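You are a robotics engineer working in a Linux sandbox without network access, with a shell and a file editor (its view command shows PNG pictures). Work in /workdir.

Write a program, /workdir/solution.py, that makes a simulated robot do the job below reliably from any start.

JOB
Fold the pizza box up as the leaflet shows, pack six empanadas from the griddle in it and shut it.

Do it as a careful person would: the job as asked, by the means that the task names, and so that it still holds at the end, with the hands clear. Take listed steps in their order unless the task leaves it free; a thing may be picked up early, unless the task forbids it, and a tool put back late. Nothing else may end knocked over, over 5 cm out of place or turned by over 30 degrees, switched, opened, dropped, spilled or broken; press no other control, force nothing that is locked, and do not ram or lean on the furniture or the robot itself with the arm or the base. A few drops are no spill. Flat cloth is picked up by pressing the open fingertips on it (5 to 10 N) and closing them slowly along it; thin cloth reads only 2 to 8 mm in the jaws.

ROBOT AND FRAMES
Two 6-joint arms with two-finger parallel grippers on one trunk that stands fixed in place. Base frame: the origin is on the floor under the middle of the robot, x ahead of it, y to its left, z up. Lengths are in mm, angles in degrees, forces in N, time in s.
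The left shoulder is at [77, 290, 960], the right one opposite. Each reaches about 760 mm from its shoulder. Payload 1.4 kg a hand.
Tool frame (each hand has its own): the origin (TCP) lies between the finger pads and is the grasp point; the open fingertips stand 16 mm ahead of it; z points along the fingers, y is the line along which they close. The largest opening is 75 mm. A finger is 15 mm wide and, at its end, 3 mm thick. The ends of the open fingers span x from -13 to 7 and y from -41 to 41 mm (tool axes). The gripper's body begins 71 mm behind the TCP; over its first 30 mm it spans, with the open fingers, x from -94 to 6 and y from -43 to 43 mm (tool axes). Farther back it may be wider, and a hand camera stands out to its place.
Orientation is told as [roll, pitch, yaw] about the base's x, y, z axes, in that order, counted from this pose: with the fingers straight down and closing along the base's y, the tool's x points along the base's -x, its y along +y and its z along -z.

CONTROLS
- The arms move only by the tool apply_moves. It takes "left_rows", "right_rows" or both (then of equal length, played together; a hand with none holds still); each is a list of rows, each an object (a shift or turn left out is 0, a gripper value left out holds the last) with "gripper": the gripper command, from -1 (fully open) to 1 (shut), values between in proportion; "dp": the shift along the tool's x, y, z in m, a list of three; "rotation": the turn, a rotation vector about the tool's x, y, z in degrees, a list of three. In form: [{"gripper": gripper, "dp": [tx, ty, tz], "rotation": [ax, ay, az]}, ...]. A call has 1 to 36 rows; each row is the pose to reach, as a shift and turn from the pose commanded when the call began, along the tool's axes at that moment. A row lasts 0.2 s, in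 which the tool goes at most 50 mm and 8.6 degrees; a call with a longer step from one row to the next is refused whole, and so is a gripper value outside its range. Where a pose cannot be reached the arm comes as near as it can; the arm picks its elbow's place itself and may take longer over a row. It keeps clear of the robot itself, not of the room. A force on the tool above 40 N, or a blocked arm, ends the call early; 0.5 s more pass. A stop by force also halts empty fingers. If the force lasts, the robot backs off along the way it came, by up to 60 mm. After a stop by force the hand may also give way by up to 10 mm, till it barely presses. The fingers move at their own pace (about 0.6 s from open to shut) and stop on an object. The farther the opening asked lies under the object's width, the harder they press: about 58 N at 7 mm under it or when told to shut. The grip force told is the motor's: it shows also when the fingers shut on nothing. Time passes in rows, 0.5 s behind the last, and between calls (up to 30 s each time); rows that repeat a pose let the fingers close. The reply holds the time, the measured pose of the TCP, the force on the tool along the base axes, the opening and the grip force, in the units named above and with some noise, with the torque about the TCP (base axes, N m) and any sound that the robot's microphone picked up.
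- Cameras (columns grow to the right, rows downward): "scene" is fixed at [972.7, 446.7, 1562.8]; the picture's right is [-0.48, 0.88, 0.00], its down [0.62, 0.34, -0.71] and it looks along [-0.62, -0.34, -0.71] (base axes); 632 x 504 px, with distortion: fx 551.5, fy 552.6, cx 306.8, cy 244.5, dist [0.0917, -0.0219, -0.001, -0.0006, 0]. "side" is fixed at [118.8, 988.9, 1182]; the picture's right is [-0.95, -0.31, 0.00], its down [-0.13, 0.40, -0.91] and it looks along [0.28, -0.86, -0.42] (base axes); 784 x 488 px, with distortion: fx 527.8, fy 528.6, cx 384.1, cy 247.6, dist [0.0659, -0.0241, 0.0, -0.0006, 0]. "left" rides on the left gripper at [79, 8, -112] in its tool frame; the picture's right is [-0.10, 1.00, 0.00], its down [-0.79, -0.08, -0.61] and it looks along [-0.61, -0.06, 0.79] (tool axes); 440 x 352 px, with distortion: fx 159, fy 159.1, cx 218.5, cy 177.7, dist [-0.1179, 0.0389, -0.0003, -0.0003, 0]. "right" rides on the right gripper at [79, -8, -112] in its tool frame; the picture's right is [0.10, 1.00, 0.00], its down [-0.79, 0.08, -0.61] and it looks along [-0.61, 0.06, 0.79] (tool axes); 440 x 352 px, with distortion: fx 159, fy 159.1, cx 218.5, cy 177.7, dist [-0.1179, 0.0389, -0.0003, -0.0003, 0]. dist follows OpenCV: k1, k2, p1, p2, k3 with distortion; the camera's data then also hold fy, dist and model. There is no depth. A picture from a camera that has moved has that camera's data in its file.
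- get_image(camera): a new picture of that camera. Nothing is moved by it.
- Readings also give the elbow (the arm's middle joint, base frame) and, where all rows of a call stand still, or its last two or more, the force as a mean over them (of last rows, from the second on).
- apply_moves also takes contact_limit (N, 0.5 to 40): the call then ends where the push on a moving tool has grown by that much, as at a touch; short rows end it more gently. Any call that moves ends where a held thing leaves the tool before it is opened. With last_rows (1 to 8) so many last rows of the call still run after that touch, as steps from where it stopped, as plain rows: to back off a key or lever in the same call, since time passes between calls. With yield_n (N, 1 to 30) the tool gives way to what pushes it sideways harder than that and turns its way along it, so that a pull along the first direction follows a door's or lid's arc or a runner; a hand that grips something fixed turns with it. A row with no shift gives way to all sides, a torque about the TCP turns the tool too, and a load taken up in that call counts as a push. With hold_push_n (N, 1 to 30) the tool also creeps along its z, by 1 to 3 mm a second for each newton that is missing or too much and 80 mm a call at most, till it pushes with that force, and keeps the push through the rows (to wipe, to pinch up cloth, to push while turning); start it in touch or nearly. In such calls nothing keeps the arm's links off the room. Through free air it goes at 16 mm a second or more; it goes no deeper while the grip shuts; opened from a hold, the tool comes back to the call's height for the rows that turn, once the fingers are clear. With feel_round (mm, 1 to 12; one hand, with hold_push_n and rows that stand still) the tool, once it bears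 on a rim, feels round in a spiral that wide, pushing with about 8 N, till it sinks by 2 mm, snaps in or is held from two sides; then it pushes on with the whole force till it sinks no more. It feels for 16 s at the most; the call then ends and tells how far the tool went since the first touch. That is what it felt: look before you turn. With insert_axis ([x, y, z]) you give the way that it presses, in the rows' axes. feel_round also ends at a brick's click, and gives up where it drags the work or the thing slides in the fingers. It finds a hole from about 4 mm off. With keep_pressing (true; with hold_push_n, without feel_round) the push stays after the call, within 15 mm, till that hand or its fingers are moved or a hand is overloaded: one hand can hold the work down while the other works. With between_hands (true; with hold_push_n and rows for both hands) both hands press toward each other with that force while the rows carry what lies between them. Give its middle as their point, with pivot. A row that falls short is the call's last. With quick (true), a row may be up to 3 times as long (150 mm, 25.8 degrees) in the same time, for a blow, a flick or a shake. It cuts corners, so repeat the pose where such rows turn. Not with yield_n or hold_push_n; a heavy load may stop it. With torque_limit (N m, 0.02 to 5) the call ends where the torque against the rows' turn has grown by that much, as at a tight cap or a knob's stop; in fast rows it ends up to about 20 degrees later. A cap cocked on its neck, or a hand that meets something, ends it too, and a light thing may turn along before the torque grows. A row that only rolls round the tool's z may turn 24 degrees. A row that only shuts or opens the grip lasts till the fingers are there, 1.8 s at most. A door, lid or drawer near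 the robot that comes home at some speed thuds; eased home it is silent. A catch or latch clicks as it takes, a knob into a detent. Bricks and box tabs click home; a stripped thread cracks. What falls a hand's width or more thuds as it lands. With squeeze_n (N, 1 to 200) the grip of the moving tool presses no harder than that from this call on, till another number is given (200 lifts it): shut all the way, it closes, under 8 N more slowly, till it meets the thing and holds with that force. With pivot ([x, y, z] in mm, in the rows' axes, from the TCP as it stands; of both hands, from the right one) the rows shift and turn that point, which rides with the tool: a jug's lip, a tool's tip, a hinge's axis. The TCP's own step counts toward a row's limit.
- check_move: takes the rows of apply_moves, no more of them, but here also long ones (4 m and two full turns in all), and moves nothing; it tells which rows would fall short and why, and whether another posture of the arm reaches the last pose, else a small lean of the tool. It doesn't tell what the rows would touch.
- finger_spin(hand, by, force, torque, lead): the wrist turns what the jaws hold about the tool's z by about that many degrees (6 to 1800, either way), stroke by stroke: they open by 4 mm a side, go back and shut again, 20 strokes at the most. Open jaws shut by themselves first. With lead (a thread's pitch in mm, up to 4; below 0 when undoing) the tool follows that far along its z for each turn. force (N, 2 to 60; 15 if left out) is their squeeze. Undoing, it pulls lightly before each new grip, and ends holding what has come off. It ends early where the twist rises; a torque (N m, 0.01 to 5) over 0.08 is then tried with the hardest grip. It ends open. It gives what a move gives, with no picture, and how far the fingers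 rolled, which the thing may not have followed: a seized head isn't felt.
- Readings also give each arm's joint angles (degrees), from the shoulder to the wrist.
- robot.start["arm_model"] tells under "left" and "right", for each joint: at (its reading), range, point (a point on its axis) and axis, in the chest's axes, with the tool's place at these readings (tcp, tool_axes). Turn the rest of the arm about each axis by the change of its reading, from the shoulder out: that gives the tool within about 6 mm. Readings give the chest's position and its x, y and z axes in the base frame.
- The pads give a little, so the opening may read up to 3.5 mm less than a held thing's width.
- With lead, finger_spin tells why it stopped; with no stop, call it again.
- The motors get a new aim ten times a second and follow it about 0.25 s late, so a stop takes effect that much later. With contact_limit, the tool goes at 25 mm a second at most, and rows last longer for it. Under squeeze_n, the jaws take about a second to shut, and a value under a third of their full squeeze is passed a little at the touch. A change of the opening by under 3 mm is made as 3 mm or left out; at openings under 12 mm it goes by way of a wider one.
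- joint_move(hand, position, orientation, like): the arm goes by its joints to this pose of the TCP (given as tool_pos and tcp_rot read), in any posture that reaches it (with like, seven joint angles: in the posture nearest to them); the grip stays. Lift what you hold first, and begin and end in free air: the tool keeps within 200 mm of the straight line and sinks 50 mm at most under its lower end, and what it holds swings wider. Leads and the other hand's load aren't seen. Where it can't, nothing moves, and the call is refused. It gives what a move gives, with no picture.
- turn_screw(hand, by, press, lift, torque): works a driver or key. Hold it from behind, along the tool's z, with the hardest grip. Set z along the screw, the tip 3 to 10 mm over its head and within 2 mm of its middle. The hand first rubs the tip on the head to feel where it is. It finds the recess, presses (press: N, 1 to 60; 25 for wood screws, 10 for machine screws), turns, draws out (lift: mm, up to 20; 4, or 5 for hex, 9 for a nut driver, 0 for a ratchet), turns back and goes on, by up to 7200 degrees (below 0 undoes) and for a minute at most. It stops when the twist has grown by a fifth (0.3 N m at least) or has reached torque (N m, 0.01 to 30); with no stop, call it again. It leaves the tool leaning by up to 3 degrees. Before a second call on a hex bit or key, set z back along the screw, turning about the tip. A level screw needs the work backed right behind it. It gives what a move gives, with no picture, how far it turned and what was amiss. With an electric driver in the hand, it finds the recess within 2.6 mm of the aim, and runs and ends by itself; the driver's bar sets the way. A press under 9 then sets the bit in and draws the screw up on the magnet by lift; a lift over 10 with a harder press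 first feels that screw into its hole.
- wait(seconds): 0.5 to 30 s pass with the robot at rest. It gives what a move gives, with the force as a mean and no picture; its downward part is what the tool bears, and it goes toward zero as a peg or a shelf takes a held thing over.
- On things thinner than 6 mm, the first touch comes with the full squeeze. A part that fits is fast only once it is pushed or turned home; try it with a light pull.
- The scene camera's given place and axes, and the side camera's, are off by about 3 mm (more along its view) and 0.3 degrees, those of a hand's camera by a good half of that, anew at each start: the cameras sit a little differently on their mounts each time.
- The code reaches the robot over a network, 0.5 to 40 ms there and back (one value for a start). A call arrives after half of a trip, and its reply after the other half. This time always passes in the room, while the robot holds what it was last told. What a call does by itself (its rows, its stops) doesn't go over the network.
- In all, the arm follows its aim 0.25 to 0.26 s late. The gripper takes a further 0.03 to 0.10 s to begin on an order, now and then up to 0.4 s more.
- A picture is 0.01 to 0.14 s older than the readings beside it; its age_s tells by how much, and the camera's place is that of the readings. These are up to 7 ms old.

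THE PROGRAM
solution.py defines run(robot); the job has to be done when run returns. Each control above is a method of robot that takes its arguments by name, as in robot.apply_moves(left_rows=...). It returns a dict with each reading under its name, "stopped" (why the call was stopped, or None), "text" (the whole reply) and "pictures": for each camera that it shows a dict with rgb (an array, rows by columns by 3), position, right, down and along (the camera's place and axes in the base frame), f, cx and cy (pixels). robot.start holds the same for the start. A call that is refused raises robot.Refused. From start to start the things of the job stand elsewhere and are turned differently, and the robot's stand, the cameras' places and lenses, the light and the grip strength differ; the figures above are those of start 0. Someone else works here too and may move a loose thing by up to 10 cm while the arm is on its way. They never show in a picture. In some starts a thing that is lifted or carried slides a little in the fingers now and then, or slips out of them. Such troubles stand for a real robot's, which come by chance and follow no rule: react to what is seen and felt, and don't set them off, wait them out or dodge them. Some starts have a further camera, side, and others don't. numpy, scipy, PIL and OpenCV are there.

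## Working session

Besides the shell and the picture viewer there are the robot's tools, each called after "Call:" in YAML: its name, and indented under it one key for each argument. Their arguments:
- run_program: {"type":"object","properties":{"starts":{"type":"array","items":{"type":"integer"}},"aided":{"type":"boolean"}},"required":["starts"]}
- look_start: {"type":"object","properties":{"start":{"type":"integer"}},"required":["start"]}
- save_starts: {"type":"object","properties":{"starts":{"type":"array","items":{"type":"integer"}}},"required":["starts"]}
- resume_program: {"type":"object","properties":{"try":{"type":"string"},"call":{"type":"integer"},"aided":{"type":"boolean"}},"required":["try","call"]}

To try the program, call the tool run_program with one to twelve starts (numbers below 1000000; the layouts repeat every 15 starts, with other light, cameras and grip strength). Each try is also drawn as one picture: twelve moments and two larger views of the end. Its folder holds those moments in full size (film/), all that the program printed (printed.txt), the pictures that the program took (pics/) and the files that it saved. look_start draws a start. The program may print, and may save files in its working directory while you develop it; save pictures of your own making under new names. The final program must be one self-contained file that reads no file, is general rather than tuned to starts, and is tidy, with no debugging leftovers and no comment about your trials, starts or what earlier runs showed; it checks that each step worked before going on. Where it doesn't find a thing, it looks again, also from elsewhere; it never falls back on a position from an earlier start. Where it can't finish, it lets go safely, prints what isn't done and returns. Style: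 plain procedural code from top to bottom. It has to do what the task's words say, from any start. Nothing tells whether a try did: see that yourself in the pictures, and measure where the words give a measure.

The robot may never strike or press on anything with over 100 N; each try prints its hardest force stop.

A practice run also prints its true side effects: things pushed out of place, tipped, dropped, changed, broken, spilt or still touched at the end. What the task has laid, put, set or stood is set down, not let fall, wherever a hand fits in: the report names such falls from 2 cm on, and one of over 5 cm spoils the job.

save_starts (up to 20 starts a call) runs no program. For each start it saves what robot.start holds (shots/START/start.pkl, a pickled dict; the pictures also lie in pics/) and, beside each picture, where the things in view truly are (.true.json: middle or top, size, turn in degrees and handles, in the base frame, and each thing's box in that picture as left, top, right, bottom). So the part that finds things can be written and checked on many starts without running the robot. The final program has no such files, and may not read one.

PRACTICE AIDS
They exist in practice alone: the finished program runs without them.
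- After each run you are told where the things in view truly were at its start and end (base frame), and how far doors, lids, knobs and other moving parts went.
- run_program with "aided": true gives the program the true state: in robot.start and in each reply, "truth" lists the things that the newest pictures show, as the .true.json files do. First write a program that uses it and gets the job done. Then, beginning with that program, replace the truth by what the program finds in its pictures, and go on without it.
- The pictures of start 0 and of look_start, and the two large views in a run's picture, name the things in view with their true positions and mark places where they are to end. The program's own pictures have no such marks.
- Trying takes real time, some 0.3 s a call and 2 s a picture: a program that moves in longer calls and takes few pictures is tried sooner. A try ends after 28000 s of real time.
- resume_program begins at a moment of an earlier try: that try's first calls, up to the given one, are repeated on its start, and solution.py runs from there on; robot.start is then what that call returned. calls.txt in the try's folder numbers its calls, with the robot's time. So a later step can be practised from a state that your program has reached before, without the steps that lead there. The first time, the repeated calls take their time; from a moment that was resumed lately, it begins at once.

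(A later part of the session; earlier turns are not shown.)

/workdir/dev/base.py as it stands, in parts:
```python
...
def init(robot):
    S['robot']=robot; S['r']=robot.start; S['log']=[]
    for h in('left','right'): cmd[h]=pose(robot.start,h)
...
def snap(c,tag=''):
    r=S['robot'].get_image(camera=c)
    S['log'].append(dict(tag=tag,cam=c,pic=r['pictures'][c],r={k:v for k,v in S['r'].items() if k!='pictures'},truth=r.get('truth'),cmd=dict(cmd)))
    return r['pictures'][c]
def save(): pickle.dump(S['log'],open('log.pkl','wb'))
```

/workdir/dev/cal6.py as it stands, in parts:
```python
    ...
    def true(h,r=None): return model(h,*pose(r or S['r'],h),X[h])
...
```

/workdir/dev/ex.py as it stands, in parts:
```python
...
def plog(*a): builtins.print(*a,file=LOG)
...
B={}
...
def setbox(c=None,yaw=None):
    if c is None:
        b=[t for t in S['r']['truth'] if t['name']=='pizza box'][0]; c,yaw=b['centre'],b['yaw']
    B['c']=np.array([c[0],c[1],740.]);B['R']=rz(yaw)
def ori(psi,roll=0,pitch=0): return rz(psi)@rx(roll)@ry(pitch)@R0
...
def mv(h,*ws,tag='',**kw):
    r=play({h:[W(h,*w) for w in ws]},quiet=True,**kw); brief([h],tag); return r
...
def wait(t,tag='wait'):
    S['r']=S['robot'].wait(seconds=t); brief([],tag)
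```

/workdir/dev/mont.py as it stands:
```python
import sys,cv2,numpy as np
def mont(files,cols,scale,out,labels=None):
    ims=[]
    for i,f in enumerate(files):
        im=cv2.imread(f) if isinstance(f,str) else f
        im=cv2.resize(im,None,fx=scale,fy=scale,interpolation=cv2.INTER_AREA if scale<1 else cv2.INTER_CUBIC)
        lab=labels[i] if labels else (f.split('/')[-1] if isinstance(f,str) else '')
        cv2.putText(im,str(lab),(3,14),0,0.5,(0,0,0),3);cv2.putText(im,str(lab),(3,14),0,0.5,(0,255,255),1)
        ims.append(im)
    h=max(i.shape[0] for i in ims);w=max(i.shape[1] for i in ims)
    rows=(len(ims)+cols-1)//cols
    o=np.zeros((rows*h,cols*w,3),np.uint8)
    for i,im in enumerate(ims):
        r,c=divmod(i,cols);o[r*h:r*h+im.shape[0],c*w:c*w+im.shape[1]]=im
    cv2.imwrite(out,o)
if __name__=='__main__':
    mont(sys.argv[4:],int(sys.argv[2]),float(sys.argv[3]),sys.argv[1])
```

```bash
cd /workdir; d=$(ls -d runs/* | tail -1); cat $d/log.txt; cat > dev/tipv.py <<'E'
import sys,glob; sys.path.insert(0,'/workdir/dev')
from mont import *
d=sorted(glob.glob('/workdir/runs/*'))[-1]
f=sorted(glob.glob(d+'/pics/*%s.png'%sys.argv[1]))[1:]
if len(sys.argv)>2: f=[f[int(i)] for i in sys.argv[2].split(',')]
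mont([cv2.imread(x)[100:220,130:310] for x in f],3,2.7,'/workdir/dev/out/a.png',[x[-12:] for x in f])
E
python3 dev/tipv.py left
```

```text
--- 86 -42 14 -20
: l [84 70 16][159  69  12] lag[-2 -1  4] F[-3  1  2] w75/0.0 box=408,156,741/8/0
: l [88 69  4][163  70   2] lag[ 2 -1  5] F[4 0 0] w75/0.0 
: l [87 68  3][162  69   0] lag[ 5 -2 45] F[ 4 -1 17] w75/0.1 
: l [89 68  3][153  69   0] lag[ 5 -2 45] F[ 3  1 16] w64/8.6 box=410,156,741/8/0
0: l [90 67  3][152  69   4] lag[ 7 -2 45] F[ 1  1 18] w62/10.1 RS=4
3: l [90 68  3][152  69   6] lag[ 7 -1 45] F[ 0  2 19] w62/10.1 RS=7
6: l [90 68  3][151  69   9] lag[ 7 -1 44] F[-1  4 19] w62/8.6 RS=10
9: l [93 68  3][139  69  10] lag[ 2 -1 43] F[-11   3  22] w47/1.5 box=412,156,741/8/0 RS=0
12: l [95 67  3][133  69  10] lag[ 1 -2 42] F[-5  2 23] w38/1.4 box=414,156,741/8/0
16: l [95 67  3][132  68  13] lag[ 1 -2 41] F[-9  3 24] w38/1.3 
20: l [106  64   3][142  65  17] lag[12 -5 40] F[-7  3 22] w38/0.4 box=426,155,741/8/0
25: l [125  59   3][157  59  23] lag[ 30 -11  40] F[-2  1 13] w38/0.0 box=444,153,741/7/0
30: l [127  59   3][157  60  26] lag[ 32 -10  38] F[-3  1 12] w38/0.0 box=447,153,741/7/0
35: l [127  59   3][154  60  29] lag[ 32 -10  37] F[-1  0  9] w38/0.0 
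40: l [126  58   2][151  59  31] lag[ 32 -11  36] F[2 1 6] w38/0.0 box=446,153,741/7/0
open: l [126  59   2][173  60  59] lag[ 38 -11  45] F[-3  0  9] w74/0.2 box=447,153,741/7/0
: l [68 73 56][125  73 104] lag[ 2  3 -4] F[ 4  0 -3] w75/0.0 box=439,154,742/8/0
wait: 
wait: 
```

```bash
cd /workdir; python3 - <<'E'
import sys,glob; sys.path.insert(0,'dev')
from mont import *
f=sorted(glob.glob('runs/011_start6/pics/*left.png'))[1:3]
mont([(255*(cv2.imread(x)[135:195,165:280]/255.)**0.6).astype('uint8') for x in f],2,7,'dev/out/a.png')
E
```

```text
(no output)
```

View /workdir/dev/out/a.png

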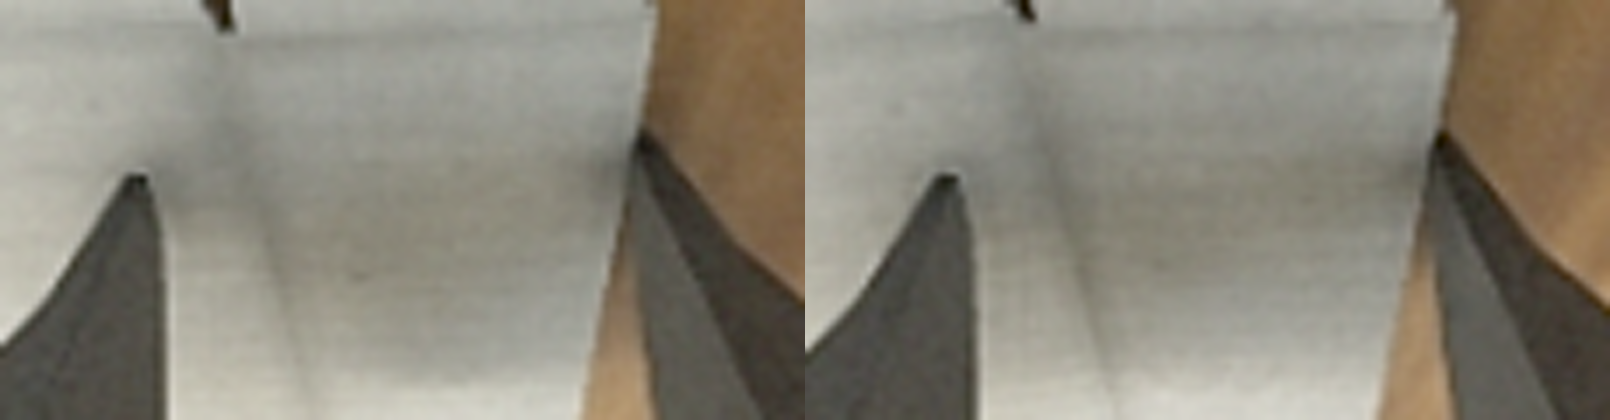

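```bash
cd /workdir; cat > solution.py <<'E'
import sys; sys.path.insert(0,'/workdir/dev')
from ex import *
def run(robot):
    init(robot); setbox([408,156],8.3); h='left'
    mv(h,([-20,90,100],ori(0),75),([-20,90,12],ori(0),75)); mv(h,([-20,90,-8],ori(0),75),step=4)
    mv(h,([-62,90,-8],ori(0),75),step=10); mv(h,([-50,90,100],ori(0),75)); snap('left'); wait(.5); setbox()
    u,v,z=-92,40,-25
    mv(h,([u,v,60],ori(-90,20),75,1),([u,v,12],ori(-90,20),75,1));mv(h,([u,v,0],ori(-90,20),75,1),step=4)
    mv(h,([u,v,z],ori(-90,20),75,1),step=6)
    mv(h,([u,v,z],ori(-90,20),60,1,0.),squeeze_n=6); snap('left')
    for a in(15,10,5,0,-5,-10,-20,-30):
        mv(h,([u,v,z],ori(-90,a),56,1,0.),tag=a,turn=2.5)
    snap('left')
    mv(h,([u,v,z],ori(-90,a),75,1),tag='open')
    mv(h,([u,v,z],ori(-90,0),75,1),tag='up')
    for w in(66,60,54,48,42,36,30,24,18,12,18,24,30,36,42,50):
        mv(h,([u,v,z],ori(-90,0),w,1),tag=w,squeeze_n=12)
    mv(h,([u,v,z],ori(-90,0),75,1),tag='open')
    mv(h,([u,v,80],ori(-90,0),75,1)); wait(2); wait(10)
    save()
E
```

```text
(no output)
```

Call:
run_program:
  starts: [6]
  aided: true

```text
start 6: the program ran to its end; ended at 59 s after 42 calls; force stops 0; side effects: none; picture: runs/012_start6/film.png
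truly, at the start (base frame, mm): pizza box middle [408.0, 156.0, 741.0], turned 8.0 degrees; empanada middle [358.0, -203.0, 757.0], turned -6.0 degrees; pizza box inside top [408.0, 158.0, 743.0], turned 8.0 degrees; empanada middle [460.0, -205.0, 757.0], turned 5.0 degrees; empanada middle [359.0, -125.0, 757.0], turned 3.0 degrees; empanada middle [563.0, -207.0, 757.0], turned -3.0 degrees; empanada middle [462.0, -127.0, 757.0], turned -4.0 degrees; empanada middle [565.0, -129.0, 757.0], turned 4.0 degrees; pizza box left side middle [283.0, 138.0, 741.0], turned to 0.0 degrees (shut 90.0, open 0.0); pizza box left front ear middle [301.0, 12.0, 741.0], turned to -0.0 degrees (shut 90.0, open 0.0); pizza box front wall middle [427.0, 30.0, 741.0], turned to -0.0 degrees (shut 90.0, open 0.0); pizza box wall top middle [431.0, 2.0, 741.0], turned to -0.0 degrees (shut 90.0, open 0.0); pizza box inner wall middle [435.0, -27.0, 741.0], turned to 0.0 degrees (shut 90.0, open 0.0); pizza box left back ear middle [265.0, 263.0, 741.0], turned to 0.0 degrees (shut 90.0, open 0.0); pizza box back wall middle [390.0, 282.0, 741.0], turned to -0.0 degrees (shut 90.0, open 0.0); griddle middle [461.0, -168.0, 745.0], turned -91.0 degrees
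truly, at the end (base frame, mm): pizza box middle [413.0, 157.0, 742.0], turned 8.0 degrees; empanada middle [358.0, -203.0, 757.0], turned -6.0 degrees; pizza box inside top [413.0, 159.0, 743.0], turned 8.0 degrees; empanada middle [460.0, -205.0, 757.0], turned 5.0 degrees; empanada middle [359.0, -125.0, 757.0], turned 3.0 degrees; empanada middle [563.0, -207.0, 757.0], turned -3.0 degrees; empanada middle [462.0, -127.0, 757.0], turned -4.0 degrees; empanada middle [565.0, -129.0, 757.0], turned 4.0 degrees; pizza box left side middle [287.0, 139.0, 742.0], turned to 1.4 degrees (shut 90.0, open 0.0); pizza box left back ear middle [269.0, 264.0, 742.0], turned to 0.0 degrees (shut 90.0, open 0.0); pizza box back wall middle [395.0, 283.0, 742.0], turned to 0.0 degrees (shut 90.0, open 0.0); pizza box left front ear middle [306.0, 13.0, 742.0], turned to 0.0 degrees (shut 90.0, open 0.0); pizza box left lid wing middle [261.0, 390.0, 742.0], turned to 0.0 degrees (shut 90.0, open 0.0); pizza box front wall middle [432.0, 31.0, 742.0], turned to 0.0 degrees (shut 90.0, open 0.0); pizza box wall top middle [436.0, 3.0, 742.0], turned to -0.0 degrees (shut 90.0, open 0.0); pizza box lid middle [377.0, 404.0, 742.0], turned to -0.0 degrees (shut 90.0, open 0.0)
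truly, parts that move: pizza box left side turns from 90 (shut) to 0 (open) degrees: 0 at the start, 0 to 5.2 on the way, 1.4 at the end; pizza box left front ear turns from 90 (shut) to 0 (open) degrees: -0 at the start, -0 to -0 on the way, 0 at the end; pizza box front wall turns from 90 (shut) to 0 (open) degrees: -0 at the start, -0 to -0 on the way, 0 at the end; pizza box wall top turns from 90 (shut) to 0 (open) degrees: -0 at the start, -0 to -0 on the way, -0 at the end; pizza box inner wall turns from 90 (shut) to 0 (open) degrees: 0 at the start, 0 to 0 on the way, 0 at the end; pizza box left back ear turns from 90 (shut) to 0 (open) degrees: 0 at the start, 0 to 0 on the way, 0 at the end; pizza box back wall turns from 90 (shut) to 0 (open) degrees: -0 at the start, -0 to -0 on the way, 0 at the end; pizza box right back ear turns from 90 (shut) to 0 (open) degrees: 0 at the start, 0 to 0 on the way, 0 at the end
```

```bash
cd /workdir; d=$(ls -d runs/* | tail -1); cat $d/log.txt
```

```text
: l [-19  51  15][-19 126  15] lag[ 1 -1  3] F[ 1 -1  2] w75/0.0 box=408,156,741/8/0
: l [-19  51   2][-19 126   2] lag[ 1 -1 10] F[-1  0  8] w75/0.0 
: l [-27  49   3][-26 124   3] lag[34 -4 10] F[ 6 -1  5] w75/0.0 box=405,155,741/8/0
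: l [-53  56  95][-53 131  96] lag[-3  3 -5] F[-2  1 -2] w75/0.1 box=404,155,741/8/0
wait: 
: l [-163   41  -12][-93  42  13] lag[-1  1  1] F[-3  2  3] w75/0.1 
: l [-162   40  -24][-91  40   2] lag[1 0 1] F[-1  2  1] w75/0.0 
: l [-153   40  -30][-84  40   0] lag[ 8  0 22] F[-11   2  31] w75/0.0 box=412,157,741/9/0
: l [-153   40  -30][-85  40   0] lag[ 1 -1 20] F[-17   0  26] w74/6.4 box=411,157,741/9/0
15: l [-152   42  -23][-83  40   0] lag[ 1  0 21] F[-17  -2  25] w74/21.4 box=413,157,741/8/0
10: l [-152   42  -16][-82  40   0] lag[ 2  0 22] F[-16  -1  25] w72/6.2 
5: l [-152   41  -10][-82  40   1] lag[ 2  0 23] F[-13  -2  23] w71/6.1 
0: l [-152   41   -2][-82  40   1] lag[ 3  0 25] F[-12  -1  25] w70/1.7 
-5: l [-138   39    4][-84  39   1] lag[ 9 -1 25] F[-4 -3 22] w55/0.0 box=412,157,741/8/0
-10: l [-123   39    6][-85  39   2] lag[15 -1 24] F[-3  0 18] w38/0.1 box=411,157,741/8/0
-20: l [-122   39   13][-85  38   2] lag[14 -2 23] F[-1  0 17] w38/0.0 
-30: l [-120   39   21][-86  39   3] lag[13 -1 23] F[ 2  1 12] w38/0.0 
open: l [-149   37   39][-84  38   3] lag[ 8 -2 28] F[ 3 -3 15] w74/0.0 
up: l [-159   38   -2][-85  39   1] lag[ 7 -2 25] F[-4 -3 24] w74/0.1 
66: l [-153   38   -2][-85  39   1] lag[ 6 -2 25] F[-7  0 23] w68/1.2 
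60: l [-152   39   -2][-85  39   1] lag[ 3 -2 25] F[-12  -4  21] w68/22.2 
54: l [-152   39   -2][-85  39   1] lag[ 0 -2 25] F[-14  -2  25] w68/11.0 
48: l [-147   39   -1][-85  39   1] lag[ 0 -2 26] F[-9  0 24] w62/0.1 
42: l [-146   39    0][-85  39   1] lag[-2 -1 26] F[-9 -2 24] w61/14.6 LS=1
36: l [-146   39    1][-85  39   1] lag[-5 -1 27] F[-10  -2  24] w61/14.4 LS=2
30: l [-146   39    2][-84  39   1] lag[-7 -1 27] F[-11  -3  24] w61/14.1 
24: l [-146   39    2][-84  39   1] lag[-10  -1  27] F[-9 -2 26] w61/13.9 LS=3
18: l [-145   39    3][-83  39   1] lag[-12  -1  28] F[-11  -3  25] w61/13.8 LS=4
12: l [-145   39    4][-83  39   1] lag[-15  -1  28] F[-10  -3  26] w61/13.7 box=412,157,741/8/0 LS=5
18: l [-145   39    4][-83  39   1] lag[-12  -1  28] F[-8 -5 27] w61/13.6 
24: l [-145   39    3][-83  39   1] lag[-9 -1 28] F[-6 -4 25] w61/13.9 
30: l [-145   39    3][-83  39   2] lag[-6 -1 28] F[-4 -3 24] w61/14.0 LS=4
36: l [-145   39    2][-84  39   2] lag[-4 -1 27] F[-4 -3 24] w61/14.2 LS=3
42: l [-145   39    1][-84  39   1] lag[-1 -1 27] F[-6 -4 24] w61/14.6 
50: l [-145   39    1][-84  39   1] lag[ 2 -1 26] F[-4 -3 23] w61/14.2 LS=1
open: l [-158   39   -2][-83  39   1] lag[ 9 -1 25] F[-4 -3 23] w75/0.0 box=413,157,741/8/0
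: l [-166   42   79][-91  42  79] lag[ 1  2 -1] F[ 3 -3 -3] w75/0.1 box=413,157,742/8/0
wait: 
wait: 
```

```bash
cd /workdir; cat >> dev/ex.py <<'E'
def boxnow():
    b=[t for t in S['r']['truth'] if t['name']=='pizza box'][0]; return (np.array(b['centre'])-B['c'])@B['R']
def drag(h,at,d,psi=0,z=-3):
    at=np.array(at,float); d=np.array(d,float); R=ori(psi)
    mv(h,([*at,100],R,75),([*at,12],R,75)); mv(h,([*at,z],R,75),step=4)
    c=at.copy()
    for i in range(8):
        e=d-boxnow()[:2]
        if np.linalg.norm(e)<2.5: break
        c=c+e; mv(h,([*c,z],R,75),step=10)
    p,_=true(h); t=(p-B['c'])@B['R']
    mv(h,([t[0],t[1],z],R,75)); mv(h,([t[0],t[1],100],R,75)); snap(h); wait(.5); setbox()
E
python3 - <<'E'
s=open('/workdir/solution.py').read().split('\n')
s[4:6]=["    drag(h,(-20,90),(-28,0))"]
open('/workdir/solution.py','w').write('\n'.join(s))
E
```

```text
(no output)
```

Call:
run_program:
  starts: [6]
  aided: true

```text
start 6: the program ran to its end; ended at 60 s after 46 calls; force stops 0; side effects: none; picture: runs/013_start6/film.png
truly, at the start (base frame, mm): pizza box middle [408.0, 156.0, 741.0], turned 8.0 degrees; empanada middle [358.0, -203.0, 757.0], turned -6.0 degrees; pizza box inside top [408.0, 158.0, 743.0], turned 8.0 degrees; empanada middle [460.0, -205.0, 757.0], turned 5.0 degrees; empanada middle [359.0, -125.0, 757.0], turned 3.0 degrees; empanada middle [563.0, -207.0, 757.0], turned -3.0 degrees; empanada middle [462.0, -127.0, 757.0], turned -4.0 degrees; empanada middle [565.0, -129.0, 757.0], turned 4.0 degrees; pizza box left side middle [283.0, 138.0, 741.0], turned to 0.0 degrees (shut 90.0, open 0.0); pizza box left front ear middle [301.0, 12.0, 741.0], turned to -0.0 degrees (shut 90.0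, open 0.0); pizza box front wall middle [427.0, 30.0, 741.0], turned to -0.0 degrees (shut 90.0, open 0.0); pizza box wall top middle [431.0, 2.0, 741.0], turned to -0.0 degrees (shut 90.0, open 0.0); pizza box inner wall middle [435.0, -27.0, 741.0], turned to 0.0 degrees (shut 90.0, open 0.0); pizza box left back ear middle [265.0, 263.0, 741.0], turned to 0.0 degrees (shut 90.0, open 0.0); pizza box back wall middle [390.0, 282.0, 741.0], turned to -0.0 degrees (shut 90.0, open 0.0); griddle middle [461.0, -168.0, 745.0], turned -91.0 degrees
truly, at the end (base frame, mm): pizza box middle [401.0, 158.0, 742.0], turned 10.0 degrees; empanada middle [358.0, -203.0, 757.0], turned -6.0 degrees; pizza box inside top [401.0, 160.0, 743.0], turned 10.0 degrees; empanada middle [460.0, -205.0, 757.0], turned 5.0 degrees; empanada middle [359.0, -125.0, 757.0], turned 3.0 degrees; empanada middle [563.0, -207.0, 757.0], turned -3.0 degrees; empanada middle [462.0, -127.0, 757.0], turned -4.0 degrees; empanada middle [565.0, -129.0, 757.0], turned 4.0 degrees; pizza box left side middle [277.0, 136.0, 749.0], turned to 17.6 degrees (shut 90.0, open 0.0); pizza box left back ear middle [255.0, 261.0, 749.0], turned to 0.0 degrees (shut 90.0, open 0.0); pizza box left front ear middle [299.0, 11.0, 749.0], turned to 0.0 degrees (shut 90.0, open 0.0); pizza box back wall middle [379.0, 283.0, 742.0], turned to 0.0 degrees (shut 90.0, open 0.0); pizza box left lid wing middle [242.0, 387.0, 742.0], turned to 0.0 degrees (shut 90.0, open 0.0); pizza box front wall middle [423.0, 33.0, 742.0], turned to 0.0 degrees (shut 90.0, open 0.0); pizza box wall top middle [428.0, 4.0, 742.0], turned to -0.0 degrees (shut 90.0, open 0.0); pizza box lid middle [358.0, 404.0, 742.0], turned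 to -0.0 degrees (shut 90.0, open 0.0)
truly, parts that move: pizza box left side turns from 90 (shut) to 0 (open) degrees: 0 at the start, 0 to 41.9 on the way, 17.6 at the end; pizza box left front ear turns from 90 (shut) to 0 (open) degrees: -0 at the start, -0 to -0 on the way, 0 at the end; pizza box front wall turns from 90 (shut) to 0 (open) degrees: -0 at the start, -0 to -0 on the way, 0 at the end; pizza box wall top turns from 90 (shut) to 0 (open) degrees: -0 at the start, -0 to -0 on the way, -0 at the end; pizza box inner wall turns from 90 (shut) to 0 (open) degrees: 0 at the start, 0 to 0 on the way, 0 at the end; pizza box left back ear turns from 90 (shut) to 0 (open) degrees: 0 at the start, 0 to 0 on the way, 0 at the end; pizza box back wall turns from 90 (shut) to 0 (open) degrees: -0 at the start, -0 to -0 on the way, 0 at the end; pizza box right back ear turns from 90 (shut) to 0 (open) degrees: 0 at the start, 0 to 0 on the way, 0 at the end
```

```bash
cd /workdir; d=$(ls -d runs/* | tail -1); cat $d/log.txt
```

```text
: l [-19  51  16][-19 126  15] lag[ 1 -1  3] F[1 0 2] w75/0.0 box=408,156,741/8/0
: l [-19  51   2][-19 126   2] lag[ 1 -1  5] F[-1  1  3] w75/0.0 
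: l [-30  50   4][-29 125   2] lag[18 -2  5] F[ 4 -2  1] w75/0.1 box=403,156,741/8/0
: l [-47  49   3][-46 124   3] lag[24 -3  5] F[5 0 2] w75/0.1 box=392,154,741/9/0
: l [-60  49   3][-60 124   3] lag[22 -2  5] F[ 7 -2  3] w75/0.1 box=383,154,741/9/0
: l [-65  48   3][-64 123   3] lag[21 -1  5] F[5 0 2] w75/0.1 box=380,153,741/9/0
: l [-64  50   2][-64 124   3] lag[1 1 5] F[-6  2  4] w75/0.0 box=379,153,741/10/0
: l [-66  50 100][-66 125 101] lag[-1  1  1] F[ 0  0 -2] w75/0.1 box=379,153,742/10/0
wait: 
: l [-164   37  -12][-94  37  14] lag[-2 -3  2] F[0 3 3] w75/0.1 
: l [-164   38  -24][-93  38   2] lag[-1 -2  2] F[-1  1  2] w75/0.1 box=379,153,741/10/0
: l [-144   39  -33][-77  38   0] lag[15 -2 20] F[-7  0 18] w75/0.0 box=396,157,741/10/0
: l [-128   39  -28][-73  38   0] lag[18 -2 20] F[-7 -2 14] w61/10.5 box=400,158,741/10/0
15: l [-128   40  -23][-73  38   0] lag[17 -2 20] F[-8  2 15] w59/21.6 
10: l [-128   40  -16][-73  38   0] lag[18 -2 22] F[-9 -1 22] w57/6.7 LS=3
5: l [-129   40  -10][-73  38   0] lag[18 -2 22] F[-9  1 22] w57/5.2 LS=9
0: l [-129   39   -5][-73  38   1] lag[18 -2 22] F[-8  0 22] w56/3.8 LS=15
-5: l [-129   39    1][-73  38   1] lag[18 -2 24] F[-5 -1 20] w56/3.1 LS=22
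-10: l [-129   38    6][-73  38   2] lag[18 -2 24] F[-5 -2 25] w56/3.3 LS=26
-20: l [-127   38   17][-73  38   2] lag[18 -3 25] F[-1  0 18] w56/2.8 LS=35
-30: l [-123   37   28][-73  38   3] lag[17 -3 27] F[ 0  0 17] w56/2.1 LS=42
open: l [-141   37   37][-75  38   3] lag[16 -3 26] F[ 7 -2 17] w75/0.0 LS=16
up: l [-147   37   -5][-73  38   1] lag[18 -3 23] F[-3 -2 24] w75/0.0 
66: l [-138   37   -6][-74  38   1] lag[18 -3 22] F[-2 -1 20] w65/0.2 
60: l [-132   38   -5][-74  38   1] lag[18 -3 23] F[-8  1 25] w59/0.1 
54: l [-129   38   -4][-74  38   1] lag[16 -3 23] F[-2 -3 22] w56/15.9 LS=17
48: l [-129   38   -4][-74  38   1] lag[14 -3 23] F[-7  1 24] w56/15.8 
42: l [-129   38   -3][-74  38   1] lag[11 -3 24] F[-7 -2 23] w55/15.2 LS=18
36: l [-129   38   -2][-73  38   1] lag[ 8 -3 24] F[-7 -2 24] w55/14.2 LS=19
30: l [-128   38   -1][-73  37   1] lag[ 6 -3 25] F[-9  0 24] w55/14.6 LS=20
24: l [-128   38   -1][-73  38   1] lag[ 3 -3 26] F[-8 -2 25] w55/13.3 LS=21
18: l [-128   38    0][-73  38   1] lag[ 1 -3 26] F[-9 -2 27] w55/12.4 LS=22
12: l [-127   38    1][-73  38   1] lag[-2 -3 26] F[-8 -2 24] w55/12.2 LS=23
18: l [-127   38    1][-73  38   1] lag[ 1 -3 26] F[-7 -1 25] w55/12.9 
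24: l [-128   38    0][-73  37   1] lag[ 4 -3 26] F[-4 -3 26] w55/12.1 
30: l [-128   38    0][-73  37   1] lag[ 7 -3 26] F[-4 -2 25] w55/13.4 LS=22
36: l [-128   38   -1][-73  38   1] lag[ 9 -3 25] F[-3 -3 23] w55/13.6 LS=21
42: l [-128   38   -2][-73  38   1] lag[12 -3 25] F[-3 -2 23] w55/13.2 LS=20
50: l [-128   38   -2][-73  38   1] lag[15 -3 24] F[-2 -2 24] w55/13.3 LS=19
open: l [-146   38   -6][-72  38   1] lag[20 -3 22] F[-2 -2 23] w75/0.1 box=402,158,741/10/0 LS=18
: l [-167   42   77][-92  43  77] lag[ 0  2 -3] F[ 0  0 -2] w75/0.1 box=401,158,742/10/0
wait: 
wait: 
```

```bash
cd /workdir
cat >> dev/ex.py <<'E'
def angle(name):
    return [t['now'] for t in S['r']['truth'] if t['name']=='pizza box '+name][0]
E
cat > solution.py <<'E'
import sys; sys.path.insert(0,'/workdir/dev')
from ex import *
def run(robot):
    init(robot); setbox([408,156],8.3); h='left'
    u,v=74,270
    for z,sq,pitch,mode in((-30,10,0,'fast'),(-30,200,0,'slide'),(-30,10,-35,'fast'),(-30,10,20,'fast'),(-50,18,-10,'fast'),(-50,200,-10,'slide')):
        plog('---',z,sq,pitch,mode)
        O=lambda a: ori(-90,a,pitch)
        mv(h,([u,v,60],O(0),75,-1),([u,v,12],O(-2.3),75,-1),squeeze_n=sq)
        mv(h,([u,v,0],O(-2.3),75,-1),([u-4,v,z],O(-2.3),75,-1),step=6)
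        if mode=='fast':
            mv(h,([u-4,v,z],O(-2.3),68,-1,0.0)); snap('left')
            mv(h,([u-4,v,z],O(10),66,-1,0.),turn=8)
            mv(h,([u-4,v,z],O(26),64,-1,0.),turn=8)
        else:
            mv(h,([u-4,v,z],O(-2.3),64,-1)); snap('left')
            mv(h,*[([u-4,v,z],O(a),w,-1) for a,w in((3,61),(9,58),(15,55),(21,52),(27,49))],turn=8)
        snap('left')
        mv(h,([u-4,v,z],O(26),75,-1),tag='open')
        mv(h,([u,v,60],O(26),75,-1)); setbox()
        if angle('right lid wing')>3: break
    save()
E
```

```text
(no output)
```

Call:
run_program:
  starts: [6]
  aided: true

```text
start 6: the program ran to its end; ended at 65 s after 52 calls; force stops 0; side effects: none; picture: runs/014_start6/film.png
truly, at the start (base frame, mm): pizza box middle [408.0, 156.0, 741.0], turned 8.0 degrees; empanada middle [358.0, -203.0, 757.0], turned -6.0 degrees; pizza box inside top [408.0, 158.0, 743.0], turned 8.0 degrees; empanada middle [460.0, -205.0, 757.0], turned 5.0 degrees; empanada middle [359.0, -125.0, 757.0], turned 3.0 degrees; empanada middle [563.0, -207.0, 757.0], turned -3.0 degrees; empanada middle [462.0, -127.0, 757.0], turned -4.0 degrees; empanada middle [565.0, -129.0, 757.0], turned 4.0 degrees; pizza box left side middle [283.0, 138.0, 741.0], turned to 0.0 degrees (shut 90.0, open 0.0); pizza box left front ear middle [301.0, 12.0, 741.0], turned to -0.0 degrees (shut 90.0, open 0.0); pizza box front wall middle [427.0, 30.0, 741.0], turned to -0.0 degrees (shut 90.0, open 0.0); pizza box wall top middle [431.0, 2.0, 741.0], turned to -0.0 degrees (shut 90.0, open 0.0); pizza box inner wall middle [435.0, -27.0, 741.0], turned to 0.0 degrees (shut 90.0, open 0.0); pizza box left back ear middle [265.0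, 263.0, 741.0], turned to 0.0 degrees (shut 90.0, open 0.0); pizza box back wall middle [390.0, 282.0, 741.0], turned to -0.0 degrees (shut 90.0, open 0.0); griddle middle [461.0, -168.0, 745.0], turned -91.0 degrees
truly, at the end (base frame, mm): pizza box middle [443.0, 181.0, 742.0], turned 4.0 degrees; empanada middle [358.0, -203.0, 757.0], turned -6.0 degrees; pizza box inside top [443.0, 183.0, 743.0], turned 4.0 degrees; empanada middle [460.0, -205.0, 757.0], turned 5.0 degrees; empanada middle [359.0, -125.0, 757.0], turned 3.0 degrees; empanada middle [563.0, -207.0, 757.0], turned -3.0 degrees; empanada middle [462.0, -127.0, 757.0], turned -4.0 degrees; empanada middle [565.0, -129.0, 757.0], turned 4.0 degrees; pizza box right lid wing middle [544.0, 441.0, 742.0], turned to 0.0 degrees (shut 90.0, open 0.0); pizza box lid middle [427.0, 430.0, 741.0], turned to 0.0 degrees (shut 90.0, open 0.0); pizza box lid flap middle [420.0, 547.0, 742.0], turned to 0.0 degrees (shut 90.0, open 0.0); pizza box right back ear middle [562.0, 316.0, 742.0], turned to 0.0 degrees (shut 90.0, open 0.0); pizza box back wall middle [435.0, 308.0, 742.0], turned to -0.0 degrees (shut 90.0, open 0.0); pizza box left lid wing middle [310.0, 426.0, 742.0], turned to 0.0 degrees (shut 90.0, open 0.0); pizza box left back ear middle [308.0, 300.0, 742.0], turned to 0.0 degrees (shut 90.0, open 0.0); griddle middle [461.0, -168.0, 745.0], turned -91.0 degrees
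truly, parts that move: pizza box left side turns from 90 (shut) to 0 (open) degrees: 0 at the start, 0 to 0 on the way, 0 at the end; pizza box left front ear turns from 90 (shut) to 0 (open) degrees: -0 at the start, -0 to -0 on the way, -0 at the end; pizza box front wall turns from 90 (shut) to 0 (open) degrees: -0 at the start, -0 to -0 on the way, -0 at the end; pizza box wall top turns from 90 (shut) to 0 (open) degrees: -0 at the start, -0 to -0 on the way, -0 at the end; pizza box inner wall turns from 90 (shut) to 0 (open) degrees: 0 at the start, 0 to 0 on the way, 0 at the end; pizza box left back ear turns from 90 (shut) to 0 (open) degrees: 0 at the start, 0 to 0 on the way, 0 at the end; pizza box back wall turns from 90 (shut) to 0 (open) degrees: -0 at the start, -0 to -0 on the way, -0 at the end; pizza box right lid wing turns from 90 (shut) to 0 (open) degrees: 0 at the start, 0 to 1.3 on the way, 0 at the end
```

```bash
cd /workdir; d=$(ls -d runs/* | tail -1); cat $d/log.txt
```

```text
--- -30 10 0 fast
: l [ 73 268  15][148 268  12] lag[-1 -2  3] F[0 0 2] w75/0.0 box=408,156,741/8/0
: l [ 75 270   1][150 270  -2] lag[ 5  0 31] F[ 3 -1 12] w75/0.0 box=408,156,742/8/0
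: l [ 77 269   1][141 269  -1] lag[ 5 -1 31] F[ 6 -2 11] w64/8.1 box=409,157,742/8/0
: l [ 80 270   1][129 270   9] lag[ 2 -1 29] F[-7 -2 16] w50/1.1 box=411,158,742/8/0
: l [ 96 273   2][130 273  20] lag[14  3 26] F[-1 -2 10] w38/0.0 box=421,165,742/7/0
open: l [ 99 274   1][162 273  41] lag[26  3 33] F[-4 -2 12] w75/0.0 box=423,166,742/6/0
: l [ 70 270  57][137 270  89] lag[-4  0 -3] F[-2 -1 -2] w75/0.0 box=422,165,742/7/0
--- -30 200 0 slide
: l [ 72 268  14][147 269  11] lag[-2 -1  2] F[-4  0  2] w75/0.0 
: l [ 75 271   1][150 271  -2] lag[ 5  1 31] F[ 6 -2 12] w75/0.0 
: l [ 76 271   1][140 272  -1] lag[ 6  1 31] F[ 4 -2 12] w64/0.6 
: l [ 92 274   1][133 274  26] lag[21  3 31] F[-4 -2 13] w48/0.0 box=431,171,742/6/0 RW=1
open: l [ 96 275   1][160 274  40] lag[24  4 33] F[-7 -1 14] w75/0.1 box=433,173,742/6/0
: l [ 74 272  55][142 271  88] lag[ 0  1 -5] F[ 0  0 -1] w75/0.0 box=432,172,741/6/0
--- -30 10 -35 fast
MARGIN left [74, 270, 60] [ -25.3   74.4   25.9   95.8   58.3 -112.7]
MARGIN left [74, 270, 12] [ -25.1   84.7   16.5   96.8   59.  -112.2]
: l [ 76 269  56][151 269  58] lag[ 1 -1 46] F[0 0 3] w75/0.0  left hand out of reach, approached as far as the arm can: row 8 (row 8: joint 4 at its end (1 is at the shoulder); short by 12.0 mm and 2.0 degrees)
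MARGIN left [74, 270, 0] [ -25.1   84.3   20.    93.7   59.  -112.2]
: l [ 72 270   9][147 271  10] lag[ 1  0 40] F[0 0 0] w75/0.0 
: l [ 78 270   7][132 271   7] lag[ 1  0 38] F[12  5 -2] w54/0.1 box=431,171,742/6/0
: l [ 84 268   7][122 268  15] lag[ 0 -2 35] F[-4 -2  1] w39/0.0 box=432,172,742/6/0
MARGIN left [70, 270, -30] [ -29.4   52.3   93.2   29.6   49.  -118.4]
: l [ 81 269   8][116 269  27] lag[ 0 -1 33] F[ 6  4 -3] w39/0.1 
MARGIN left [70, 270, -30] [ -29.1   52.6   91.7   30.5   49.  -118. ]
open: l [ 71 269   6][137 269  43] lag[ 0 -1 38] F[ 0 -1  0] w75/0.1 box=431,171,742/6/0
: l [ 68 266  89][134 266 125] lag[-6 -4 30] F[ 3  2 -2] w75/0.0 
--- -30 10 20 fast
: l [ 72 269  51][147 270  52] lag[-3 -1 40] F[-2 -1  1] w75/0.0 
: l [ 72 269   9][147 270  10] lag[ 1 -1 40] F[1 0 1] w75/0.1 
: l [ 76 269   5][133 269   5] lag[ 0 -2 36] F[0 0 1] w57/0.0 RW=0
: l [ 82 271   5][120 271  14] lag[-2  1 33] F[-5  1  1] w39/0.1 box=431,172,742/6/0
: l [ 81 270   8][116 270  26] lag[-1  0 32] F[ 4  0 -1] w39/0.0 
open: l [ 74 271   5][140 271  41] lag[ 3  1 36] F[-2  0 -1] w75/0.0 
: l [ 69 270  90][135 270 126] lag[-6  0 31] F[ 1  1 -1] w75/0.1 
--- -50 18 -10 fast
: l [ 69 267  51][144 268  51] lag[-5 -2 40] F[-8 -1  1] w75/0.0 
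: l [ 74 269   2][149 270   3] lag[ 3 -1 54] F[-2 -1  6] w75/0.1 
: l [ 76 269   2][142 270   3] lag[ 4 -1 54] F[9 1 5] w66/0.1 
: l [ 79 269   2][129 270  13] lag[ 1 -1 52] F[4 0 5] w51/0.0 box=432,173,742/6/0
: l [ 90 271   3][124 271  23] lag[ 8  1 48] F[2 0 4] w40/0.1 box=437,177,742/5/0
open: l [ 91 272   3][154 271  44] lag[18  1 55] F[-3 -1  4] w75/0.0 box=438,177,742/5/0
: l [ 68 267  90][134 267 126] lag[-7 -3 31] F[ 0  0 -3] w75/0.1 box=437,177,742/5/0
--- -50 200 -10 slide
: l [ 70 269  51][145 269  51] lag[-4 -1 40] F[-9 -1  0] w75/0.0 
: l [ 73 270   2][148 271   3] lag[ 3  0 54] F[ 1 -1  5] w75/0.1 
: l [ 75 270   2][139 271   3] lag[ 5  0 53] F[4 0 5] w64/0.2 box=438,177,742/4/0
: l [ 83 273   2][124 272  28] lag[11  2 53] F[-2 -1  7] w48/0.0 box=442,181,742/4/0
open: l [ 85 271   3][148 270  42] lag[12  0 54] F[-9 -2  6] w75/0.1 box=443,181,742/3/0
: l [ 69 267  90][135 267 125] lag[-6 -3 30] F[ 2  1 -2] w75/0.0 box=443,181,742/4/0
```

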